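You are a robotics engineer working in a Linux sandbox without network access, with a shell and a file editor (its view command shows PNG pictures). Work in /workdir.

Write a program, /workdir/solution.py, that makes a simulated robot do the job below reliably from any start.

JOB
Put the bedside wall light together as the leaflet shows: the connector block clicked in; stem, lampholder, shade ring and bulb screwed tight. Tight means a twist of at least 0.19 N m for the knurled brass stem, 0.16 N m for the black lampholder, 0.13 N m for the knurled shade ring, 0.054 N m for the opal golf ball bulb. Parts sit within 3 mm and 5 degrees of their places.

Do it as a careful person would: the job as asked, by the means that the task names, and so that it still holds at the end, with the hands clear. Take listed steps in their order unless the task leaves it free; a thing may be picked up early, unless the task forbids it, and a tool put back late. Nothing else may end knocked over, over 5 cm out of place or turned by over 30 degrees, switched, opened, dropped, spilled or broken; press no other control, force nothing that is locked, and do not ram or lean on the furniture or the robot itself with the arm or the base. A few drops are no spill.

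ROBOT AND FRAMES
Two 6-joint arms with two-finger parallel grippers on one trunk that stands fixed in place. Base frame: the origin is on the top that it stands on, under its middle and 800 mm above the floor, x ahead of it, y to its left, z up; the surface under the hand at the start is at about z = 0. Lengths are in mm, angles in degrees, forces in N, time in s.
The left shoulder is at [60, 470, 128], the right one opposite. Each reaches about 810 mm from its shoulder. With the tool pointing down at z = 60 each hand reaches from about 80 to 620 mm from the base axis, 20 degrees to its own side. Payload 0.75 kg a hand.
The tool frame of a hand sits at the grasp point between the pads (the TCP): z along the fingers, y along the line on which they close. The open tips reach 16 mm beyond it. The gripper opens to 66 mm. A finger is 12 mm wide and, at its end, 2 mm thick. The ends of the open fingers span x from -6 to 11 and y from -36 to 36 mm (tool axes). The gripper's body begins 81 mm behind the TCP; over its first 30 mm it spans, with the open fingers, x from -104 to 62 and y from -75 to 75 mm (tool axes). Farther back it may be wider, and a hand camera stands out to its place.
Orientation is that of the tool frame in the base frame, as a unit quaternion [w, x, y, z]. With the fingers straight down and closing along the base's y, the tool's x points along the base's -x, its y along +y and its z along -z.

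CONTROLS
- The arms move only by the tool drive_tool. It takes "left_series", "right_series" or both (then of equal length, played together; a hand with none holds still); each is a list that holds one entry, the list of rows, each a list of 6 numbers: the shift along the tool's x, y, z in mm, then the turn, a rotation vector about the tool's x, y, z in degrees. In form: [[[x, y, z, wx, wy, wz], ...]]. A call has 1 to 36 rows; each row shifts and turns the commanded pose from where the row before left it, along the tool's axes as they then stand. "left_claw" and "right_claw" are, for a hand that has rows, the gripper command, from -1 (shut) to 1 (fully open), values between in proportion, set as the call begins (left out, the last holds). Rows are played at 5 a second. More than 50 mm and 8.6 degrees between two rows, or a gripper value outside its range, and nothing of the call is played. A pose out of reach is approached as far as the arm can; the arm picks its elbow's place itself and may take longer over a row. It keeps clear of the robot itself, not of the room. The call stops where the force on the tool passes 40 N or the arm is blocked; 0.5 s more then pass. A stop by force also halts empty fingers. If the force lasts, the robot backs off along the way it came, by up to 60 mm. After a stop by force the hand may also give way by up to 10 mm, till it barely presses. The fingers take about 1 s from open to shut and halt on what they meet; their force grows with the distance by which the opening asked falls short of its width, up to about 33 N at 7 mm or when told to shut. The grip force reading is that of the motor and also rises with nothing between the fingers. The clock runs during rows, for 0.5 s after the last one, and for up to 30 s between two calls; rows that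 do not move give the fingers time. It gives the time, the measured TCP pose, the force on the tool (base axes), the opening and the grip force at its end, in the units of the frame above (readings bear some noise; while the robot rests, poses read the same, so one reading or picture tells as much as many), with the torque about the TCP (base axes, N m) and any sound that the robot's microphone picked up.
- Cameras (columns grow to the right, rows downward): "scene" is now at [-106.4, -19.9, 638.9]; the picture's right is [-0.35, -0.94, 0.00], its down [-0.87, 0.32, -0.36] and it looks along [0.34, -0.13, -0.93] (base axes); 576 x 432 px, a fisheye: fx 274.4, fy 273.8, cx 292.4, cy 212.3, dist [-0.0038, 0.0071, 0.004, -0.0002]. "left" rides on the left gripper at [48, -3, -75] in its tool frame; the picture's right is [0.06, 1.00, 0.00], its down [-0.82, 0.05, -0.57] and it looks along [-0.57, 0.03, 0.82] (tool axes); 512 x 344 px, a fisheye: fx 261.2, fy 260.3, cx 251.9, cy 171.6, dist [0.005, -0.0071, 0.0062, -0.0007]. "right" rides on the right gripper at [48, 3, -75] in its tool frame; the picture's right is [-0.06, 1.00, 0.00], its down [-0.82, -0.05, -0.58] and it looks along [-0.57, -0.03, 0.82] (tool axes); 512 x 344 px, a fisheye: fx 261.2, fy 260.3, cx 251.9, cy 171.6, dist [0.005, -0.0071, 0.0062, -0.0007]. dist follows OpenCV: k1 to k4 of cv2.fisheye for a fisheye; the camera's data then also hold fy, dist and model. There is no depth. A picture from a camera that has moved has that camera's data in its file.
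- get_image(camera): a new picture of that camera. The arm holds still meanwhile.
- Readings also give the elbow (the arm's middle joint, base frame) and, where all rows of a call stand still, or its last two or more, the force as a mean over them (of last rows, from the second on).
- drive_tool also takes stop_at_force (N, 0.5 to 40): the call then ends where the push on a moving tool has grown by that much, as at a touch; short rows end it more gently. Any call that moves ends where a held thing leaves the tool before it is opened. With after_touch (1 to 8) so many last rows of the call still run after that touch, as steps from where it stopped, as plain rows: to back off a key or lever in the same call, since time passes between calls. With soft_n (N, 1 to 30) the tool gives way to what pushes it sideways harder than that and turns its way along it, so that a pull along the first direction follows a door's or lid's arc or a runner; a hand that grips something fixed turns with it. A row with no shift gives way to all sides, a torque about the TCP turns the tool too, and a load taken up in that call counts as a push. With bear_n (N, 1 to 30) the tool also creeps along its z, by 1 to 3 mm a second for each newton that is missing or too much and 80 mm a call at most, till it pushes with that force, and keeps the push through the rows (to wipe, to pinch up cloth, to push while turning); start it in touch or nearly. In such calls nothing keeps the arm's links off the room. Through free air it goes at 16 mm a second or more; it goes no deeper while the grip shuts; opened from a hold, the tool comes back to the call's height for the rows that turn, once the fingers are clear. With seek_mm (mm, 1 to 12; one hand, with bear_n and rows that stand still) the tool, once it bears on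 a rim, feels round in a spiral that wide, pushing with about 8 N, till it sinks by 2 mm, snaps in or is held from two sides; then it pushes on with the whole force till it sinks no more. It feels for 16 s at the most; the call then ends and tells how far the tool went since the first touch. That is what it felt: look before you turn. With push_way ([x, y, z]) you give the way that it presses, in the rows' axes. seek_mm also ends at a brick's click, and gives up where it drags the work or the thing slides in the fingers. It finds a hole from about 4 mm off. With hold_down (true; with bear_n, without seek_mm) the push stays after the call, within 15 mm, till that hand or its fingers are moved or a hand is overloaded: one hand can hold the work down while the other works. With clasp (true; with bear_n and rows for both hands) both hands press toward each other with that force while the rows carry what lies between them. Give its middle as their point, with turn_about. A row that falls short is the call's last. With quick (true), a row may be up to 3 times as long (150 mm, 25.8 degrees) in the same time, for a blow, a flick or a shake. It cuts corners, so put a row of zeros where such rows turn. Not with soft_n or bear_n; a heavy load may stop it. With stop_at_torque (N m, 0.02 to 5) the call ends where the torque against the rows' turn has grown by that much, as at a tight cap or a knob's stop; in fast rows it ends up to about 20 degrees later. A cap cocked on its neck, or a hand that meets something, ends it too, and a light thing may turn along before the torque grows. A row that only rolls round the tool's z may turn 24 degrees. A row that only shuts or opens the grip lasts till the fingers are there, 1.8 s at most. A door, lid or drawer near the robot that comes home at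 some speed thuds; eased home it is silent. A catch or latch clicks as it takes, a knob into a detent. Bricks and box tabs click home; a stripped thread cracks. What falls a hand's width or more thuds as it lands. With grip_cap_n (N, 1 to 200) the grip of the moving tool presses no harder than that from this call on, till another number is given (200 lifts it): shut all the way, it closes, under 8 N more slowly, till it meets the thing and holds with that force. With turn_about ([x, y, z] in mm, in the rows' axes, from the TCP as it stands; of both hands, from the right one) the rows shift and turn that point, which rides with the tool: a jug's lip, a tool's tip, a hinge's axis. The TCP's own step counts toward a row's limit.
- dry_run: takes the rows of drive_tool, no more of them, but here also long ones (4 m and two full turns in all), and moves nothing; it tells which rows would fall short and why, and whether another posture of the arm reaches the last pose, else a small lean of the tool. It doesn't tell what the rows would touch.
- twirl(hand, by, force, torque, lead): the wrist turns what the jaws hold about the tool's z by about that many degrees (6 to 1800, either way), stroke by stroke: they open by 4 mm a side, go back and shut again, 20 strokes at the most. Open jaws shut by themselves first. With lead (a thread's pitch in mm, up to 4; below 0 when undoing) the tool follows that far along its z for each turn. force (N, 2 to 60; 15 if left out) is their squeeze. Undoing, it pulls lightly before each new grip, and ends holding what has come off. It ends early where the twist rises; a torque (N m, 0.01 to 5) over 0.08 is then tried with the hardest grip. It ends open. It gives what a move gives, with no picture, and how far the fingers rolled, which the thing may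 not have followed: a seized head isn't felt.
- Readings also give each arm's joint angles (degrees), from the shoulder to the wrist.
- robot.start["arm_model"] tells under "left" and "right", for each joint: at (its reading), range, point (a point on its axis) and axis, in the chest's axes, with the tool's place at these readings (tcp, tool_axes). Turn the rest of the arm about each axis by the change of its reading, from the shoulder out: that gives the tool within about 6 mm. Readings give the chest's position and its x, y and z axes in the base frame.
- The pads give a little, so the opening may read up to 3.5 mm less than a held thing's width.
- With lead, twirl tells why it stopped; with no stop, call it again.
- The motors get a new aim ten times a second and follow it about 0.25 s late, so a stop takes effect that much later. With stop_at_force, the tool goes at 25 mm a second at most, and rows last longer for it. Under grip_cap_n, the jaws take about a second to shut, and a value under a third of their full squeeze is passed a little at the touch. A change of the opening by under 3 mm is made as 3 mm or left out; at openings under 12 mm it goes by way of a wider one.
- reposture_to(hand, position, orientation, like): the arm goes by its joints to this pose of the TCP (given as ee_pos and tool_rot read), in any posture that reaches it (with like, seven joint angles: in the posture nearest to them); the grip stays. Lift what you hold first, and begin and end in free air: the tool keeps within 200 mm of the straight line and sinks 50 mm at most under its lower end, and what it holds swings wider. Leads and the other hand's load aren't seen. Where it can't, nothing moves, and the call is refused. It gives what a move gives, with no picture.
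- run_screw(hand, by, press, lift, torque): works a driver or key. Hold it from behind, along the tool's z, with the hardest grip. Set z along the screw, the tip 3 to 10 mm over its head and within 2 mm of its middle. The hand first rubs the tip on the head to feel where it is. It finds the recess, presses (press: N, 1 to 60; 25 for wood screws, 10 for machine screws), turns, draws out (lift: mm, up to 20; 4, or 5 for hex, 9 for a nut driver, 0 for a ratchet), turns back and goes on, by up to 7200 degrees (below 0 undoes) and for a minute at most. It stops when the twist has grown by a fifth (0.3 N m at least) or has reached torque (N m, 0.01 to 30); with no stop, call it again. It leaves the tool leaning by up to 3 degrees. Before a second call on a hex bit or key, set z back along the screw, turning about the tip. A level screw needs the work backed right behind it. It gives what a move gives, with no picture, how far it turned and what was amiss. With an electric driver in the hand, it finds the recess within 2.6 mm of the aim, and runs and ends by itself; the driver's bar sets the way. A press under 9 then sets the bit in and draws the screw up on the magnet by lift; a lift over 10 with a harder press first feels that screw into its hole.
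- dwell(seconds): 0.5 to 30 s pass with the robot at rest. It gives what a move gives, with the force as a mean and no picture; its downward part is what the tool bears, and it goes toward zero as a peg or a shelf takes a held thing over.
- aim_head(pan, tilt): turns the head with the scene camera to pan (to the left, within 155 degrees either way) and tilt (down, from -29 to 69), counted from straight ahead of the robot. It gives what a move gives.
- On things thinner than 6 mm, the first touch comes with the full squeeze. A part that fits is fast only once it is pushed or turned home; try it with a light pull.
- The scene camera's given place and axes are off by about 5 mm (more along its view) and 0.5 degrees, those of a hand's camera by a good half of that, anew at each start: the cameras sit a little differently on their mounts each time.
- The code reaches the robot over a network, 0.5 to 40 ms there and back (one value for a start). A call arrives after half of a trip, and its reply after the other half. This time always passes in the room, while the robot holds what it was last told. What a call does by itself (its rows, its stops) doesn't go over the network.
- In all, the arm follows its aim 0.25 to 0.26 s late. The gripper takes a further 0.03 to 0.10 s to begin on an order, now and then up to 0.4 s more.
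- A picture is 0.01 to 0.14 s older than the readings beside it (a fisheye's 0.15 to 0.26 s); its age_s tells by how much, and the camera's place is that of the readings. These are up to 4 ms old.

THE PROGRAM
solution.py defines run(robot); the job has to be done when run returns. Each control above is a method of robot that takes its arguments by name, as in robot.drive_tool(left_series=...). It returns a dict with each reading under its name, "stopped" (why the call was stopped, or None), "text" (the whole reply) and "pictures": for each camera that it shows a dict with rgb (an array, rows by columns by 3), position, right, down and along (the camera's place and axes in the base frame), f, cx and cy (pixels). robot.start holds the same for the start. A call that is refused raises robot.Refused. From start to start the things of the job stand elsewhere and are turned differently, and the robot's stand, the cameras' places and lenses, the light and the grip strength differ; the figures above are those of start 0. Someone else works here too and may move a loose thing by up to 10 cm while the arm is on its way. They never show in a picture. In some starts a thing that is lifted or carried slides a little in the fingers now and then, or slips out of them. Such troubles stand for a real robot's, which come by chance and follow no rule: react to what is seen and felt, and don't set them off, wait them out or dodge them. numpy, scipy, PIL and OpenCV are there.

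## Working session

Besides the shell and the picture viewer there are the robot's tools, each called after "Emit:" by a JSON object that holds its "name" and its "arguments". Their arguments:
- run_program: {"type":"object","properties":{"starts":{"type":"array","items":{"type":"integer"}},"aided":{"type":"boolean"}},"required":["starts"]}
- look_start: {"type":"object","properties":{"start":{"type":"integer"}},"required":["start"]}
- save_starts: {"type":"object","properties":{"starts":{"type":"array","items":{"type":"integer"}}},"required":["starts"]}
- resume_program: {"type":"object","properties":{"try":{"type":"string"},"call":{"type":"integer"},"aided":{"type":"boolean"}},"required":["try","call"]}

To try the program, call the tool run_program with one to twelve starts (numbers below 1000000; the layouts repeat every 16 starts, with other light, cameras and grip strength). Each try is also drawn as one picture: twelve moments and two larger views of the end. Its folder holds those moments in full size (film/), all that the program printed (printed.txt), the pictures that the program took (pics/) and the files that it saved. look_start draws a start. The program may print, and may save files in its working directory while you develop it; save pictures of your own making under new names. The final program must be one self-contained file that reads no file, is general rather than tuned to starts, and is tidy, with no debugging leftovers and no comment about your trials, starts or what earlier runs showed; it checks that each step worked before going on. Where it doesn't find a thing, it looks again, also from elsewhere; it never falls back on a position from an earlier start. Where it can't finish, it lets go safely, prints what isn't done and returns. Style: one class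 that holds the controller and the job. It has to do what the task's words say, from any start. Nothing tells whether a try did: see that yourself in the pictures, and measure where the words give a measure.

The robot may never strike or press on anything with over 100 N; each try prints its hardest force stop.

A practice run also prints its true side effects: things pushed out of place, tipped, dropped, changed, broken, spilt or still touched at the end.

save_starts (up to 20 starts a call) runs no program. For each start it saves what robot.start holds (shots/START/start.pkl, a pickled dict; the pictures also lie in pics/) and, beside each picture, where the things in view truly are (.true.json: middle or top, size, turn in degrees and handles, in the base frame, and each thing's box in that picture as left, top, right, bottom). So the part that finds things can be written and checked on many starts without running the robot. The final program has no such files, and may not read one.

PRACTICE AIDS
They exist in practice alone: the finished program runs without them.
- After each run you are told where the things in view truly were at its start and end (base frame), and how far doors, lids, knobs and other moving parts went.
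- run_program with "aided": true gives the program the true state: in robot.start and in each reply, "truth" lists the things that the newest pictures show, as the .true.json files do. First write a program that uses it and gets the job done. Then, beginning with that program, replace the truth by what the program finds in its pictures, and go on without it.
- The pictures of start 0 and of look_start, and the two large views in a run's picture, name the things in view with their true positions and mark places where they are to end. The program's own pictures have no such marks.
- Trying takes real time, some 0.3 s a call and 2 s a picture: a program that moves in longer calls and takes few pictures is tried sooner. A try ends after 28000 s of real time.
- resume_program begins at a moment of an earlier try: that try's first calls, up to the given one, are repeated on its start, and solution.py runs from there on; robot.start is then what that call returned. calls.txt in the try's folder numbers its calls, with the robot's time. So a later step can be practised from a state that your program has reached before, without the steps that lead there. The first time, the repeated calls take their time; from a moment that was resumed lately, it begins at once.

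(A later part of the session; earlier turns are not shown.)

Emit:
{"name": "run_program", "arguments": {"starts": [0,3,1,6], "aided": true}}

```text
start 0: the program ran to its end; ended at 723 s after 353 calls; force stops 1, the hardest at 45 N; side effects: none; picture: runs/017_start0/film.png
truly, at the start (base frame, mm): brass wall light cover middle [245.0, 200.0, 25.0], turned -90.0 degrees; brass lampholder cup middle [325.0, 123.0, 20.0], turned -23.0 degrees; enamel dish shade middle [305.0, -205.0, 25.0], turned -90.0 degrees; lever connector block middle [151.0, 187.0, 19.0], turned -117.0 degrees; knurled brass stem middle [154.0, 0.0, 25.0], turned -1.0 degrees; black lampholder middle [361.0, 205.0, 31.0], turned 139.0 degrees; knurled shade ring middle [261.0, -323.0, 19.0], turned -8.0 degrees; opal golf ball bulb middle [370.0, -323.0, 30.0], turned 170.0 degrees; arbor press ram middle [475.0, -330.0, 190.0], slid to -0.0 (shut 0.0, open 40.0); fluted dowel middle [475.0, -330.0, 82.0], slid to 0.0 (shut 0.0, open 25.0); arbor press lever middle [525.0, -378.0, 308.0], turned to -0.0 degrees (shut 0.0, open 100.0); oak wall light pattress middle [260.0, -10.0, 40.0], turned -90.0 degrees; dowel joint block middle [475.0, -330.0, 50.0], turned -90.0 degrees; wall kit board middle [260.0, -10.0, 14.0], turned -90.0 degrees; bedside wall light leaflet middle [524.0, 12.0, 133.0], turned -90.0 degrees; glue gun switch middle [250.0, -620.0, 149.0], turned to -8.0 degrees (shut -8.0, open 8.0)
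truly, at the end (base frame, mm): brass wall light cover middle [245.0, -11.0, 43.0], turned -91.0 degrees; brass lampholder cup middle [310.0, 123.0, 20.0], turned -24.0 degrees; enamel dish shade middle [289.0, -205.0, 25.0], turned -90.0 degrees; knurled brass stem middle [245.0, -10.0, 83.0], turned -177.0 degrees; black lampholder middle [349.0, 209.0, 31.0], turned 91.0 degrees; knurled shade ring middle [245.0, -323.0, 19.0], turned -8.0 degrees; opal golf ball bulb middle [353.0, -320.0, 30.0], turned 152.0 degrees; drill driver chuck middle [337.0, 410.0, 208.0], turned to -0.0 degrees (shut 0.0, open 360.0); oak wall light pattress middle [245.0, -10.0, 40.0], turned -91.0 degrees; glue gun switch middle [250.0, -620.0, 149.0], turned to -8.0 degrees (shut -8.0, open 8.0); wall kit board middle [244.0, -9.0, 14.0], turned -90.0 degrees
truly, parts that move: arbor press ram slides from 0 (shut) to 40 (open) mm: -0 at the start, -0 to -0 on the way, -0 at the end; fluted dowel slides from 0 (shut) to 25 (open) mm: 0 at the start, 0 to 0 on the way, 0 at the end; arbor press lever turns from 0 (shut) to 100 (open) degrees: -0 at the start, -0 to -0 on the way, -0 at the end; glue gun switch turns from -8 (shut) to 8 (open) degrees: -8 at the start, -8 to -8 on the way, -8 at the end; drill driver trigger slides from 0 (shut) to 8 (open) mm: -0 at the start, -0 to -0 on the way, -0 at the end; drill driver battery release button slides from 0 (shut) to 4 (open) mm: -0 at the start, -0 to -0 on the way, -0 at the end; glue gun trigger slides from 0 (shut) to 12 (open) mm: -0 at the start, -0 to -0 on the way, -0 at the end; drill driver chuck turns from 0 (shut) to 360 (open) degrees: -0 at the start, -0 to -0 on the way, -0 at the end
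connector block: fitted
brass cover: fitted
stem: the hand met something
stem: it has been moved
stem: no hand can take it from where it lies
stem: it has been moved
stem: no hand can take it from where it lies
Stopped: dev: too many setbacks.
Not done: stem, cup, lampholder, shade, shade ring, bulb.

start 3: the program ran to its end; ended at 824 s after 423 calls; force stops 0; side effects: none; picture: runs/017_start3/film.png
truly, at the start (base frame, mm): brass wall light cover middle [257.0, 160.0, 25.0], turned 98.0 degrees; brass lampholder cup middle [335.0, 150.0, 20.0], turned -90.0 degrees; enamel dish shade middle [305.0, -205.0, 25.0], turned -90.0 degrees; lever connector block middle [172.0, 269.0, 19.0], turned -147.0 degrees; knurled brass stem middle [189.0, 205.0, 25.0], turned 11.0 degrees; black lampholder middle [357.0, 209.0, 31.0], turned -57.0 degrees; knurled shade ring middle [180.0, -170.0, 19.0], turned -90.0 degrees; opal golf ball bulb middle [395.0, -330.0, 35.0], turned 123.0 degrees; arbor press ram middle [475.0, -330.0, 190.0], slid to -0.0 (shut 0.0, open 40.0); oak wall light pattress middle [260.0, -10.0, 40.0], turned -90.0 degrees; wall kit board middle [260.0, -10.0, 14.0], turned -90.0 degrees; drill driver chuck middle [337.0, 410.0, 208.0], turned to -0.0 degrees (shut 0.0, open 360.0); bedside wall light leaflet middle [536.0, -14.0, 133.0], turned -92.0 degrees; laser level switch middle [540.0, 300.0, 88.0], turned to -8.0 degrees (shut -8.0, open 8.0); drill driver trigger middle [432.0, 410.0, 160.0], slid to -0.0 (shut 0.0, open 8.0); arbor press lever middle [525.0, -378.0, 308.0], turned to -0.0 degrees (shut 0.0, open 100.0)
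truly, at the end (base frame, mm): brass wall light cover middle [272.0, -31.0, 48.0], turned 88.0 degrees; brass lampholder cup middle [348.0, 124.0, 20.0], turned -90.0 degrees; enamel dish shade middle [316.0, -231.0, 25.0], turned -90.0 degrees; knurled brass stem middle [273.0, -32.0, 88.0], turned 103.0 degrees; black lampholder middle [375.0, 185.0, 31.0], turned -13.0 degrees; knurled shade ring middle [191.0, -195.0, 19.0], turned -90.0 degrees; opal golf ball bulb middle [395.0, -363.0, 35.0], turned -155.0 degrees; drill driver chuck middle [337.0, 410.0, 208.0], turned to -0.0 degrees (shut 0.0, open 360.0); glue gun switch middle [250.0, -620.0, 149.0], turned to -8.0 degrees (shut -8.0, open 8.0); oak wall light pattress middle [273.0, -30.0, 45.0], turned -92.0 degrees; wall kit board middle [272.0, -36.0, 14.0], turned -91.0 degrees; glue gun middle [236.0, -596.0, 73.0], turned -150.0 degrees
truly, parts that move: arbor press ram slides from 0 (shut) to 40 (open) mm: -0 at the start, -0 to -0 on the way, -0 at the end; drill driver chuck turns from 0 (shut) to 360 (open) degrees: -0 at the start, -0 to -0 on the way, -0 at the end; laser level switch turns from -8 (shut) to 8 (open) degrees: -8 at the start, -8 to -8 on the way, -8 at the end; drill driver trigger slides from 0 (shut) to 8 (open) mm: -0 at the start, -0 to -0 on the way, -0 at the end; arbor press lever turns from 0 (shut) to 100 (open) degrees: -0 at the start, -0 to -0 on the way, -0 at the end; drill driver direction switch slides from 0 (shut) to 8 (open) mm: 0 at the start, 0 to 0 on the way, 0 at the end; glue gun switch turns from -8 (shut) to 8 (open) degrees: -8 at the start, -8 to -8 on the way, -8 at the end; drill driver battery release button slides from 0 (shut) to 4 (open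) mm: -0 at the start, -0 to -0 on the way, -0 at the end
connector block: fitted
brass cover: fitted
stem: it is no longer on its thread
stem: no hand can take it from where it lies
stem: no hand can take it from where it lies
stem: it is nowhere to be seen
stem: it has been moved
Stopped: dev: too many setbacks.
Not done: stem, cup, lampholder, shade, shade ring, bulb.

start 1: the program ran to its end; ended at 857 s after 487 calls; force stops 1, the hardest at 40 N; side effects: none; picture: runs/017_start1/film.png
truly, at the start (base frame, mm): brass wall light cover middle [295.0, 150.0, 25.0], turned -90.0 degrees; brass lampholder cup middle [414.0, -69.0, 20.0], turned -148.0 degrees; enamel dish shade middle [355.0, -255.0, 25.0], turned -90.0 degrees; lever connector block middle [237.0, 212.0, 19.0], turned 155.0 degrees; knurled brass stem middle [236.0, 155.0, 25.0], turned 102.0 degrees; black lampholder middle [414.0, 156.0, 31.0], turned -85.0 degrees; knurled shade ring middle [228.0, -149.0, 19.0], turned -91.0 degrees; opal golf ball bulb middle [317.0, -378.0, 30.0], turned -152.0 degrees; arbor press ram middle [525.0, -380.0, 190.0], slid to -0.0 (shut 0.0, open 40.0); arbor press lever middle [575.0, -428.0, 308.0], turned to -0.0 degrees (shut 0.0, open 100.0); fluted dowel middle [525.0, -380.0, 82.0], slid to 0.0 (shut 0.0, open 25.0); dowel joint block middle [525.0, -380.0, 50.0], turned -90.0 degrees; glue gun switch middle [300.0, -670.0, 149.0], turned to -8.0 degrees (shut -8.0, open 8.0); glue gun trigger middle [291.0, -654.0, 85.0], slid to -0.0 (shut 0.0, open 12.0); drill driver chuck middle [387.0, 360.0, 208.0], turned to -0.0 degrees (shut 0.0, open 360.0); oak wall light pattress middle [310.0, -60.0, 40.0], turned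 -90.0 degrees
truly, at the end (base frame, mm): brass wall light cover middle [293.0, -21.0, 43.0], turned 87.0 degrees; brass lampholder cup middle [397.0, -36.0, 20.0], turned -151.0 degrees; enamel dish shade middle [330.0, -220.0, 25.0], turned -93.0 degrees; knurled brass stem middle [294.0, -22.0, 83.0], turned -131.0 degrees; black lampholder middle [410.0, 188.0, 31.0], turned -58.0 degrees; knurled shade ring middle [208.0, -108.0, 19.0], turned -93.0 degrees; opal golf ball bulb middle [286.0, -339.0, 30.0], turned -166.0 degrees; drill driver chuck middle [387.0, 369.0, 208.0], turned to -0.0 degrees (shut 0.0, open 360.0); opened caulk cartridge middle [309.0, 447.0, 29.0], turned -94.0 degrees
truly, parts that move: arbor press ram slides from 0 (shut) to 40 (open) mm: -0 at the start, -0 to -0 on the way, -0 at the end; arbor press lever turns from 0 (shut) to 100 (open) degrees: -0 at the start, -0 to -0 on the way, -0 at the end; fluted dowel slides from 0 (shut) to 25 (open) mm: 0 at the start, 0 to 0 on the way, 0 at the end; glue gun switch turns from -8 (shut) to 8 (open) degrees: -8 at the start, -8 to -8 on the way, -8 at the end; glue gun trigger slides from 0 (shut) to 12 (open) mm: -0 at the start, -0 to -0 on the way, -0 at the end; drill driver chuck turns from 0 (shut) to 360 (open) degrees: -0 at the start, -0 to -0 on the way, -0 at the end; drill driver trigger slides from 0 (shut) to 8 (open) mm: -0 at the start, -0 to -0 on the way, -0 at the end; laser level switch turns from -8 (shut) to 8 (open) degrees: -8 at the start, -8 to -8 on the way, -8 at the end
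connector block: fitted
brass cover: it slipped out of the fingers
brass cover: fitted
stem: it is no longer on its thread
stem: the pattress can not be made out
stem: no hand can take it from where it lies
stem: it is nowhere to be seen
Stopped: dev: too many setbacks.
Not done: stem, cup, lampholder, shade, shade ring, bulb.

start 6: the program ran to its end; ended at 809 s after 398 calls; force stops 1, the hardest at 43 N; side effects: none; picture: runs/017_start6/film.png
truly, at the start (base frame, mm): brass wall light cover middle [245.0, 200.0, 25.0], turned -90.0 degrees; brass lampholder cup middle [367.0, 92.0, 20.0], turned 90.0 degrees; enamel dish shade middle [305.0, -205.0, 25.0], turned -90.0 degrees; lever connector block middle [158.0, 21.0, 19.0], turned 0.0 degrees; knurled brass stem middle [184.0, -33.0, 25.0], turned -107.0 degrees; black lampholder middle [324.0, 199.0, 31.0], turned -129.0 degrees; knurled shade ring middle [116.0, -153.0, 17.0], turned -110.0 degrees; opal golf ball bulb middle [390.0, -375.0, 35.0], turned 145.0 degrees; arbor press ram middle [475.0, -330.0, 190.0], slid to -0.0 (shut 0.0, open 40.0); fluted dowel middle [475.0, -330.0, 82.0], slid to 0.0 (shut 0.0, open 25.0); dowel joint block middle [475.0, -330.0, 50.0], turned -90.0 degrees; oak wall light pattress middle [260.0, -10.0, 40.0], turned -90.0 degrees; arbor press lever middle [525.0, -378.0, 308.0], turned to -0.0 degrees (shut 0.0, open 100.0); bedside wall light leaflet middle [528.0, -26.0, 133.0], turned -88.0 degrees; wall kit board middle [260.0, -10.0, 14.0], turned -90.0 degrees; laser level switch middle [540.0, 300.0, 88.0], turned to -8.0 degrees (shut -8.0, open 8.0)
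truly, at the end (base frame, mm): brass wall light cover middle [240.0, -2.0, 48.0], turned -76.0 degrees; brass lampholder cup middle [362.0, 80.0, 20.0], turned 87.0 degrees; enamel dish shade middle [284.0, -214.0, 25.0], turned -93.0 degrees; knurled brass stem middle [240.0, -4.0, 88.0], turned -1.0 degrees; black lampholder middle [318.0, 194.0, 31.0], turned 166.0 degrees; knurled shade ring middle [80.0, -150.0, 12.0], turned -108.0 degrees; opal golf ball bulb middle [478.0, -483.0, 18.0], turned -132.0 degrees; drill driver chuck middle [337.0, 410.0, 208.0], turned to -0.0 degrees (shut 0.0, open 360.0); oak wall light pattress middle [239.0, -1.0, 45.0], turned -76.0 degrees; wall kit board middle [249.0, -15.0, 14.0], turned -93.0 degrees; glue gun switch middle [250.0, -620.0, 149.0], turned to -8.0 degrees (shut -8.0, open 8.0); glue gun trigger middle [241.0, -604.0, 85.0], slid to -0.0 (shut 0.0, open 12.0); drill driver trigger middle [432.0, 410.0, 160.0], slid to -0.0 (shut 0.0, open 8.0)
truly, parts that move: arbor press ram slides from 0 (shut) to 40 (open) mm: -0 at the start, -0 to -0 on the way, -0 at the end; fluted dowel slides from 0 (shut) to 25 (open) mm: 0 at the start, 0 to 0 on the way, 0 at the end; arbor press lever turns from 0 (shut) to 100 (open) degrees: -0 at the start, -0 to -0 on the way, -0 at the end; laser level switch turns from -8 (shut) to 8 (open) degrees: -8 at the start, -8 to -8 on the way, -8 at the end; drill driver trigger slides from 0 (shut) to 8 (open) mm: -0 at the start, -0 to -0 on the way, -0 at the end; glue gun switch turns from -8 (shut) to 8 (open) degrees: -8 at the start, -8 to -8 on the way, -8 at the end; drill driver battery release button slides from 0 (shut) to 4 (open) mm: -0 at the start, -0 to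 -0 on the way, -0 at the end; drill driver chuck turns from 0 (shut) to 360 (open) degrees: -0 at the start, -0 to -0 on the way, -0 at the end
connector block: fitted
brass cover: fitted
stem: the hand met something
stem: the fingers met something
stem: the fingers met something
stem: it is nowhere to be seen
stem: it has been moved
Stopped: dev: too many setbacks.
Not done: stem, cup, lampholder, shade, shade ring, bulb.
```

```bash
cd /workdir; wc -l src/*; ls runs | tail -20
```

```text
   86 src/a_geom.py
  270 src/b_vision.py
  179 src/c_arm.py
  136 src/d_shapes.py
   78 src/e_room.py
   56 src/f_sight.py
  169 src/g_search.py
  136 src/m_motion.py
  212 src/n_look.py
  161 src/o_handle.py
  230 src/p_job.py
    4 src/z_run.py
 1717 total
004_start6
005_start16
006_start0
007_start0
007_start4
008_start0
009_start0
010_start0
011_start0
012_start0
013_start0
014_start0
015_start0
016_start0
016_start1
016_start3
017_start0
017_start1
017_start3
017_start6
```

```bash
cd /workdir; cat src/p_job.py
```

```text
    # ------------------------------------------------------------- fitting

    def on_lamp(self, part):
        """Whether the part is on its post or in its socket, at whatever height."""
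        offset = part.pose[:3, 3] - part.seat[:3, 3]
        return np.hypot(*offset[:2]) < 6 and -4 < offset[2] < part.entry + 2 and tilt_of(part.pose) < 25

    def insert(self, arm, part, end):
        """Lowers the held part over its post or into its socket; where it lands on the rim, tries round about."""
        self.carry(arm, shift(z=part.entry + HOVER) @ end)
        bite = min(3., .45 * part.entry)
        for count, offset in enumerate(PECKS):
            over = shift(*offset, part.entry + 2.5) @ end
            if count:
                self.check_hold(arm, self.slide(arm, shift(z=3) @ over @ inv(arm.grip), .2))
                self.measure_held(arm)
            self.hover(arm, over)
            reached = self.lower(arm, shift(z=-4.5 - bite) @ over)
            self.touched()
            if reached[2, 3] < end[2, 3] + part.entry - bite:
                return pose(np.r_[reached[:2, 3], end[2, 3]], end[:3, :3])
        raise RuntimeError('it does not go in')

    def press(self, arm):
        """Presses straight down from where the hand is, ever harder; tells whether something clicked."""
        for force in range(10, 45, 4):
            torques = force / 1000 * np.degrees(-self.tool(arm)[2, :3] @ joint_slopes(arm, arm.q)[:3])
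            goal = arm.q + torques / STIFFNESS - lag(arm, arm.q, np.clip(torques, -1, 1))
            if not self.send(arm, paced(arm, [arm.command, goal], .2) + [goal]) or self.clicked():
                break
        return self.clicked()

    def clicked(self):
        return any('snap' in sound or 'click' in sound for sound in self.sounds)

    def click_in(self, part):
        """Presses the block, which lies between its clips, home with the shut fingertips."""
        moves = self.narrow(self.moves(part.holds[:1]), part, part.pose, 0)
        demand(moves, 'no hand can press it')
        arm, tool = moves[0].arm, moves[0].poses[0] @ shift(z=2 * part.middle[2]) @ pose(R=DOWN) @ shift(-4, 0, -16.5)
        self.track_lamp(arm)
        self.travel(arm, motor_angles(arm, shift(z=BACK) @ tool))
        self.spread(arm, 0)
        self.settle(arm, shift(z=5) @ tool)
        self.slide(arm, shift(z=-1) @ tool, .1, free=False)
        part.secured = self.press(arm)
        self.withdraw(arm)
        self.touched()
        demand(part.secured, 'it does not click in')

    def wound_back(self, arm, tool):
        """The tool's pose, turned about the lamp's axis to where a clockwise stroke begins."""
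        for _ in range(2):
            tool = turn(z=arm.sense * motor_angles(arm, tool)[5] + STROKE / 2) @ tool
        return tool

    def stroke(self, arm, part, push):
        """Turns the part clockwise as far as the wrist goes, in a grip that slips before the thread is strained."""
        self.slide(arm, shift(z=-push - part.thread.pitch / 2) @ self.tool(arm), .2, still=0, free=False)
        tool, limit = self.tool(arm), 2 * part.thread.tight + .1
        if np.hypot(*tool[:2, 3]) < 1.6 and tilt_of(tool) > 178:
            self.roll(arm, STROKE / 2, 15, stop_at_torque=limit)
        else:
            angles = np.linspace(0, STROKE / 2 - arm.sense * arm.q[5], 23)[1:]
            path = [motor_angles(arm, turn(z=-angle) @ tool) for angle in angles]
            self.follow(arm, path, 1.4, still=0, free=False, stop_at_torque=limit)
        part.pose = shift(z=max(part.seat[2, 3], part.pose[2, 3] - part.thread.pitch * STROKE / 360))
        self.touched()
        return self.reply['stopped'] or arm.twist > ROLL_FRICTION + .03

    def tighten(self, arm, part):
        """Turns on in small steps with a firm grip; tells whether the twist got to its mark."""
        mark, twists = 1.5 * part.thread.tight + ROLL_FRICTION, []
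        self.shut(arm, part.squeeze)
        while len(twists) < 20 and arm.twist < mark and arm.sense * arm.command[5] < arm.limits[5, 1] - 1:
            step = np.clip((mark - arm.twist) / STIFFNESS[5], .4, 2.5)
            self.roll(arm, arm.sense * arm.command[5] + step, step / 2.5)
            twists.append(arm.twist)
            if len(twists) > 2 and max(twists[-2:]) < ROLL_FRICTION + .03:
                break
        return arm.twist >= mark

    def regrip(self, arm, part):
        """Turns the open hand back round a part that is on its thread, and takes it anew."""
        hold = part.thread.hold
        demand(self.roll(arm, -STROKE / 2, 23.5), 'the hand met something')
        fit = self.fit_part(part, [self.snap(arm)], part.pose, (.5, .5, 2.5, 1, 1, .1))
        if fit.share > .45:
            part.pose = shift(z=max(part.seat[2, 3], (part.pose[2, 3] + fit.pose[2, 3]) / 2))
        self.settle(arm, self.wound_back(arm, part.pose @ hold.tool), .8, 4)
        self.shut(arm, part.thread.squeeze)
        arm.width = hold.width
        demand(self.holding(arm), 'it is no longer on its thread')

    def reach_thread(self, part):
        """Brings an open hand down round a part that stands on its thread; gives that arm."""
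        hold = part.thread.hold
        moves = self.narrow(self.moves([hold]), part, shift(z=part.pose[2, 3]), 0)
        demand(moves, 'no hand can turn it')
        arm = moves[0].arm
        self.track_lamp(arm)
        grasp = apply(part.pose, (0, 0, apply(hold.tool, (0, 0, 5))[2]))
        tool = self.wound_back(arm, shift(z=part.pose[2, 3]) @ hold.tool)
        self.travel(arm, motor_angles(arm, shift(*grasp[:2], BACK) @ tool))
        self.spread(arm, moves[0].opening)
        self.settle(arm, shift(*grasp[:2], 24) @ tool, 1.2)
        demand(self.slide(arm, shift(*grasp[:2]) @ tool, .15), 'the fingers met something')
        self.shut(arm, part.thread.squeeze)
        arm.width = hold.width
        demand(self.holding(arm), 'it is no longer on its thread')
        self.slide(arm, tool, .1, free=False)
        part.pose = shift(z=part.pose[2, 3])
        return arm

    def screw(self, arm, part):
        """Screws the part that the hand grips down stroke by stroke, till it is tight."""
        arm.held, tight = None, False
        for count in range(int(part.entry / part.thread.pitch) + 8):
            if count:
                self.regrip(arm, part)
            tight = self.stroke(arm, part, .3 if count else 2) and self.tighten(arm, part)
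            self.release(arm, 12)
            if tight:
                break
        self.withdraw(arm)
        demand(tight, 'it does not get tight')
        part.secured = True

    def install(self, part, move):
        """Fits the part that the hand holds."""
        arm, end = move.arm, move.end
        turning = part.thread is not None and move.hold is part.thread.hold
        if turning:
            end = self.wound_back(arm, end @ inv(arm.grip)) @ arm.grip
        self.sounds = []
        end = self.insert(arm, part, end)
        if turning:
            self.shut(arm, part.thread.squeeze)
            self.screw(arm, part)
        else:
            self.lower(arm, shift(z=part.entry - 8 if part.thread else -1.5) @ end)
            part.secured = self.press(arm) if part is self.block else part.thread is None
            self.release(arm)
            self.withdraw(arm)
        self.touched()

    def inspect(self, part):
        """Measures from two sides how a part sits on the lamp; tells whether it is there."""
        middle, pictures = apply(part.seat, part.middle), []
        for _ in range(2):
            picture = self.look_at(middle, 125 + part.radius, tilts=(20, 35, 50), across=True,
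                                   unlike=pictures[0].pose[:3, 3] if pictures else None)
            pictures += [picture] if picture else []
        demand(pictures, 'its seat can not be seen')
        fit = max((self.fit_part(part, pictures, shift(z=z) @ part.seat, (2, 2, 3, 4, 4, 4))
                   for z in (0, part.entry / 3, 2 * part.entry / 3, part.entry)), key=lambda f: f.support)
        part.pose = fit.pose
        return fit.share > .35 and self.on_lamp(part)

    def seated(self, part):
        miss = apply(part.pose, part.middle) - apply(part.seat, part.middle)
        turned = rot_vector(part.seat[:3, :3].T @ part.pose[:3, :3])
        return np.linalg.norm(miss) < 2.7 and np.linalg.norm(turned[:2 if part.round else 3]) < 4.5

    def recover(self, move):
        """Gets the hands empty and clear after a setback; what is held goes back where it was taken."""
        for arm in self.arms:
            if arm.held:
                try:
                    self.check_hold(arm, self.slide(arm, shift(z=arm.held.entry + HOVER) @ self.tool(arm), .2))
                    self.put_down(arm, move.start)
                except (RuntimeError, self.robot.Refused):
                    arm.held = None
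            if not arm.parked and (arm.opening < 64 or self.clearance(arm, [arm.q], self.bodies(), hand_balls(66)) < 12):
                arm.width = max(arm.opening, 10)
                self.release(arm)
                self.withdraw(arm)

    def fit(self, part):
        """Gets one part onto the lamp, trying anew after setbacks."""
        setbacks, move = 0, None
        for _ in range(24):
            try:
                if part.pose is None or not self.on_lamp(part) or not self.inspect(part):
                    part.secured = False
                    self.find(part)
                if part.secured and self.seated(part):
                    part.fitted = True
                    return
                part.secured = False
                if part.thread and self.on_lamp(part):
                    self.screw(self.reach_thread(part), part)
                    continue
                if part is self.block and self.seated(part):
                    self.click_in(part)
                    continue
                move = self.choose_move(part)
                if move.final:
                    self.track_lamp(move.arm)
                self.pick(part, move)
                if move.final:
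                    self.install(part, move)
                else:
                    self.put_down(move.arm, move.end)
            except (RuntimeError, self.robot.Refused) as trouble:
                setbacks += 1
                print(f'{part.name}: {trouble}')
                self.recover(move)
                if setbacks == 8:
                    break
        raise RuntimeError(f'the {part.name} could not be fitted')

    def work(self):
        try:
            self.find_bench()
            self.survey()
            self.learn_arms()
            for part in self.parts:
                self.fit(part)
                print(f'{part.name}: fitted')
        except (RuntimeError, self.robot.Refused) as trouble:
            print(f'Stopped: {trouble}.')
        for arm in self.arms:
            try:
                self.park(arm)
            except (RuntimeError, self.robot.Refused) as trouble:
                print(f'The {arm.hand} arm is not parked: {trouble}.')
        undone = [part.name for part in self.parts if not part.fitted]
        print('Not done: ' + ', '.join(undone) + '.' if undone else 'The wall light is put together.')
```

```bash
cd /workdir; cat src/m_motion.py
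```

```text
def demand(condition, trouble):
    """Breaks off the present step unless the condition holds."""
    if not condition:
        raise RuntimeError(trouble)


class Fitter:
    """Puts the wall light together."""

    def __init__(self, robot):
        self.robot = robot
        self.arms = [make_arm(robot.start, hand) for hand in ('left', 'right')]
        self.parts = make_parts()
        self.block, self.cover = self.parts[:2]
        self.scenery, self.landmarks, self.sounds = [], BENCH, []
        self.note(robot.start)

    # -------------------------------------------------------------- motion

    def note(self, reply):
        self.reply = reply
        self.sounds.append(str(reply.get('heard', '')))
        for arm in self.arms:
            arm.q = read_joints(arm, reply)
            arm.opening, arm.force = reply[arm.hand + '_opening'], np.array(reply[arm.hand + '_wrist_force'])
            arm.twist = -np.dot(reply[arm.hand + '_moment'], read_pose(reply, arm.hand)[:3, 2])

    def send(self, arm, commands, opening=None, **options):
        """Plays commands for the joints as rows for the tool; tells whether all were played."""
        arm.parked = False
        for first in range(0, len(commands), 36):
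            aims = [forward(arm, q)[0] for q in [arm.command] + commands[first:first + 36]]
            call = {arm.hand + '_series': [[untwist(inv(a) @ b).round(5).tolist() for a, b in zip(aims, aims[1:])]]}
            if opening is not None:
                call[arm.hand + '_claw'] = float(np.clip(opening / 33 - 1, -1, 1))
            self.note(self.robot.drive_tool(**call, **options))
            if self.reply['stopped']:
                arm.command = arm.q.copy()
                return False
            arm.command = commands[first:first + 36][-1]
        return True

    def follow(self, arm, path, speed=1., still=1, free=True, **options):
        """Leads the joints along a path of angles, commanding each ahead by its lag."""
        ways, here, commands = play_of(arm, arm.q, arm.command), arm.q, []
        for q in paced(arm, [arm.q] + list(path), speed):
            ways = np.clip(ways + (q - here) / .04, -1, 1)
            last, ahead, here = (commands or [arm.command])[-1], q - lag(arm, q, ways), q
            commands += paced(arm, [last, ahead], 1.55, ease=False)
        done = self.send(arm, commands + commands[-1:] * still, **options)
        if done and free:
            ways = np.where(np.abs(ways) == 1, ways, play_of(arm, arm.q, arm.command))
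            arm.command = arm.command + .7 * (arm.q - lag(arm, arm.q, ways) - arm.command)
        return done

    def tool(self, arm):
        return true_tool(arm, arm.q)

    def other(self, arm):
        return self.arms[arm is self.arms[0]]

    def bodies(self, but=None):
        return [(part.solids, part.pose) for part in self.parts if part.pose is not None and part is not but]

    def obstacles(self, arm, but=None):
        return self.scenery + self.bodies(but) + [(MAST, true_base(arm, arm.faults))]

    def clearance(self, arm, path, bodies, hand):
        return gap(np.vstack([arm_balls(arm, q, hand) for q in path]), bodies)

    def route(self, arm, goal):
        """A free path to the goal: the straight one, or else a higher one, or one with the arm drawn in."""
        hand, other = hand_balls(arm.opening), self.other(arm)
        bodies = self.obstacles(arm, arm.held) + [([cluster(arm_balls(other, other.q, hand_balls(66)[::3]))], np.eye(4))]
        if arm.held:
            hand = np.vstack([hand, move_balls(arm.grip, arm.held.balls)])
        ends = [arm.q, goal]
        wanted = min(12, self.clearance(arm, ends, bodies, hand) - 1.5)

        def raised(q, height):
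            lifted = motor_angles(arm, shift(z=height) @ true_tool(arm, q)) if height else q
            return lifted if slack(arm, lifted) > -5 and abs(lifted - q).max() < 90 else q - (0, height / 8, 0, 0, 0, 0)

        def level(height):
            return [raised(q, max(0, height - true_tool(arm, q)[2, 3])) for q in ends]

        def folded(q, share):
            return q + share * (arm.home - q) * (0, 1, 1, 1, 1, 0)

        vias = [level(height) for height in (0, 90, 120, 160, 200, 250, 290)]
        vias += [[a, folded(a, share), folded(b, share), b] for share in (.3, .6, 1) for a, b in vias[::2]]
        found = []
        for via in vias:
            found.append((self.clearance(arm, paced(arm, [arm.q] + via + [goal], .6, ease=False), bodies, hand), via))
            if found[-1][0] > wanted:
                break
        room, via = max(found, key=lambda f: f[0])
        demand(room > min(wanted, 4) - 2, 'the arm has no free way')
        return via + [goal]

    def travel(self, arm, goal):
        self.park(self.other(arm))
        demand(self.follow(arm, self.route(arm, goal), .8 if arm.held else 1.3), 'the arm was stopped on its way')

    def park(self, arm):
        if not arm.parked:
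            demand(self.follow(arm, self.route(arm, arm.home), 1.4), 'the arm was stopped on its way back')
            arm.parked = True

    def slide(self, arm, goal, speed=.3, **options):
        """Moves the tool straight to a pose."""
        path = line(arm, self.tool(arm), goal)
        demand(slack(arm, path[-1]) > -4 and np.abs(np.diff([arm.q] + path, axis=0)).max() < 30, 'out of reach')
        return self.follow(arm, path, speed, **options)

    def settle(self, arm, goal, within=.7, tries=6, point=(0, 0, 0)):
        """Corrects the tool's pose till a point that rides with it is where the goal has it."""
        for _ in range(tries):
            miss = apply(self.tool(arm), point) - apply(goal, point)
            if np.linalg.norm(miss * (1, 1, .5)) < within and angle_between(self.tool(arm)[:3, 0], goal[:3, 0]) < 1.5:
                break
            demand(self.slide(arm, goal, .4), 'the hand met something')

    def roll(self, arm, angle, pace, **options):
        """Rolls the hand clockwise, or back, to an angle of the wrist, by so many degrees a row."""
        goal = np.r_[arm.command[:5], arm.sense * angle]
        rows = int(abs(goal[5] - arm.command[5]) / pace) + 1
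        return self.send(arm, list(np.linspace(arm.command, goal, rows + 1)[1:]), **options)

    def spread(self, arm, opening):
        self.send(arm, [arm.command] * 4, opening, grip_cap_n=200)

    def shut(self, arm, squeeze):
        self.send(arm, [arm.command] * (8 if squeeze >= 8 else 14), 0, grip_cap_n=squeeze)
```

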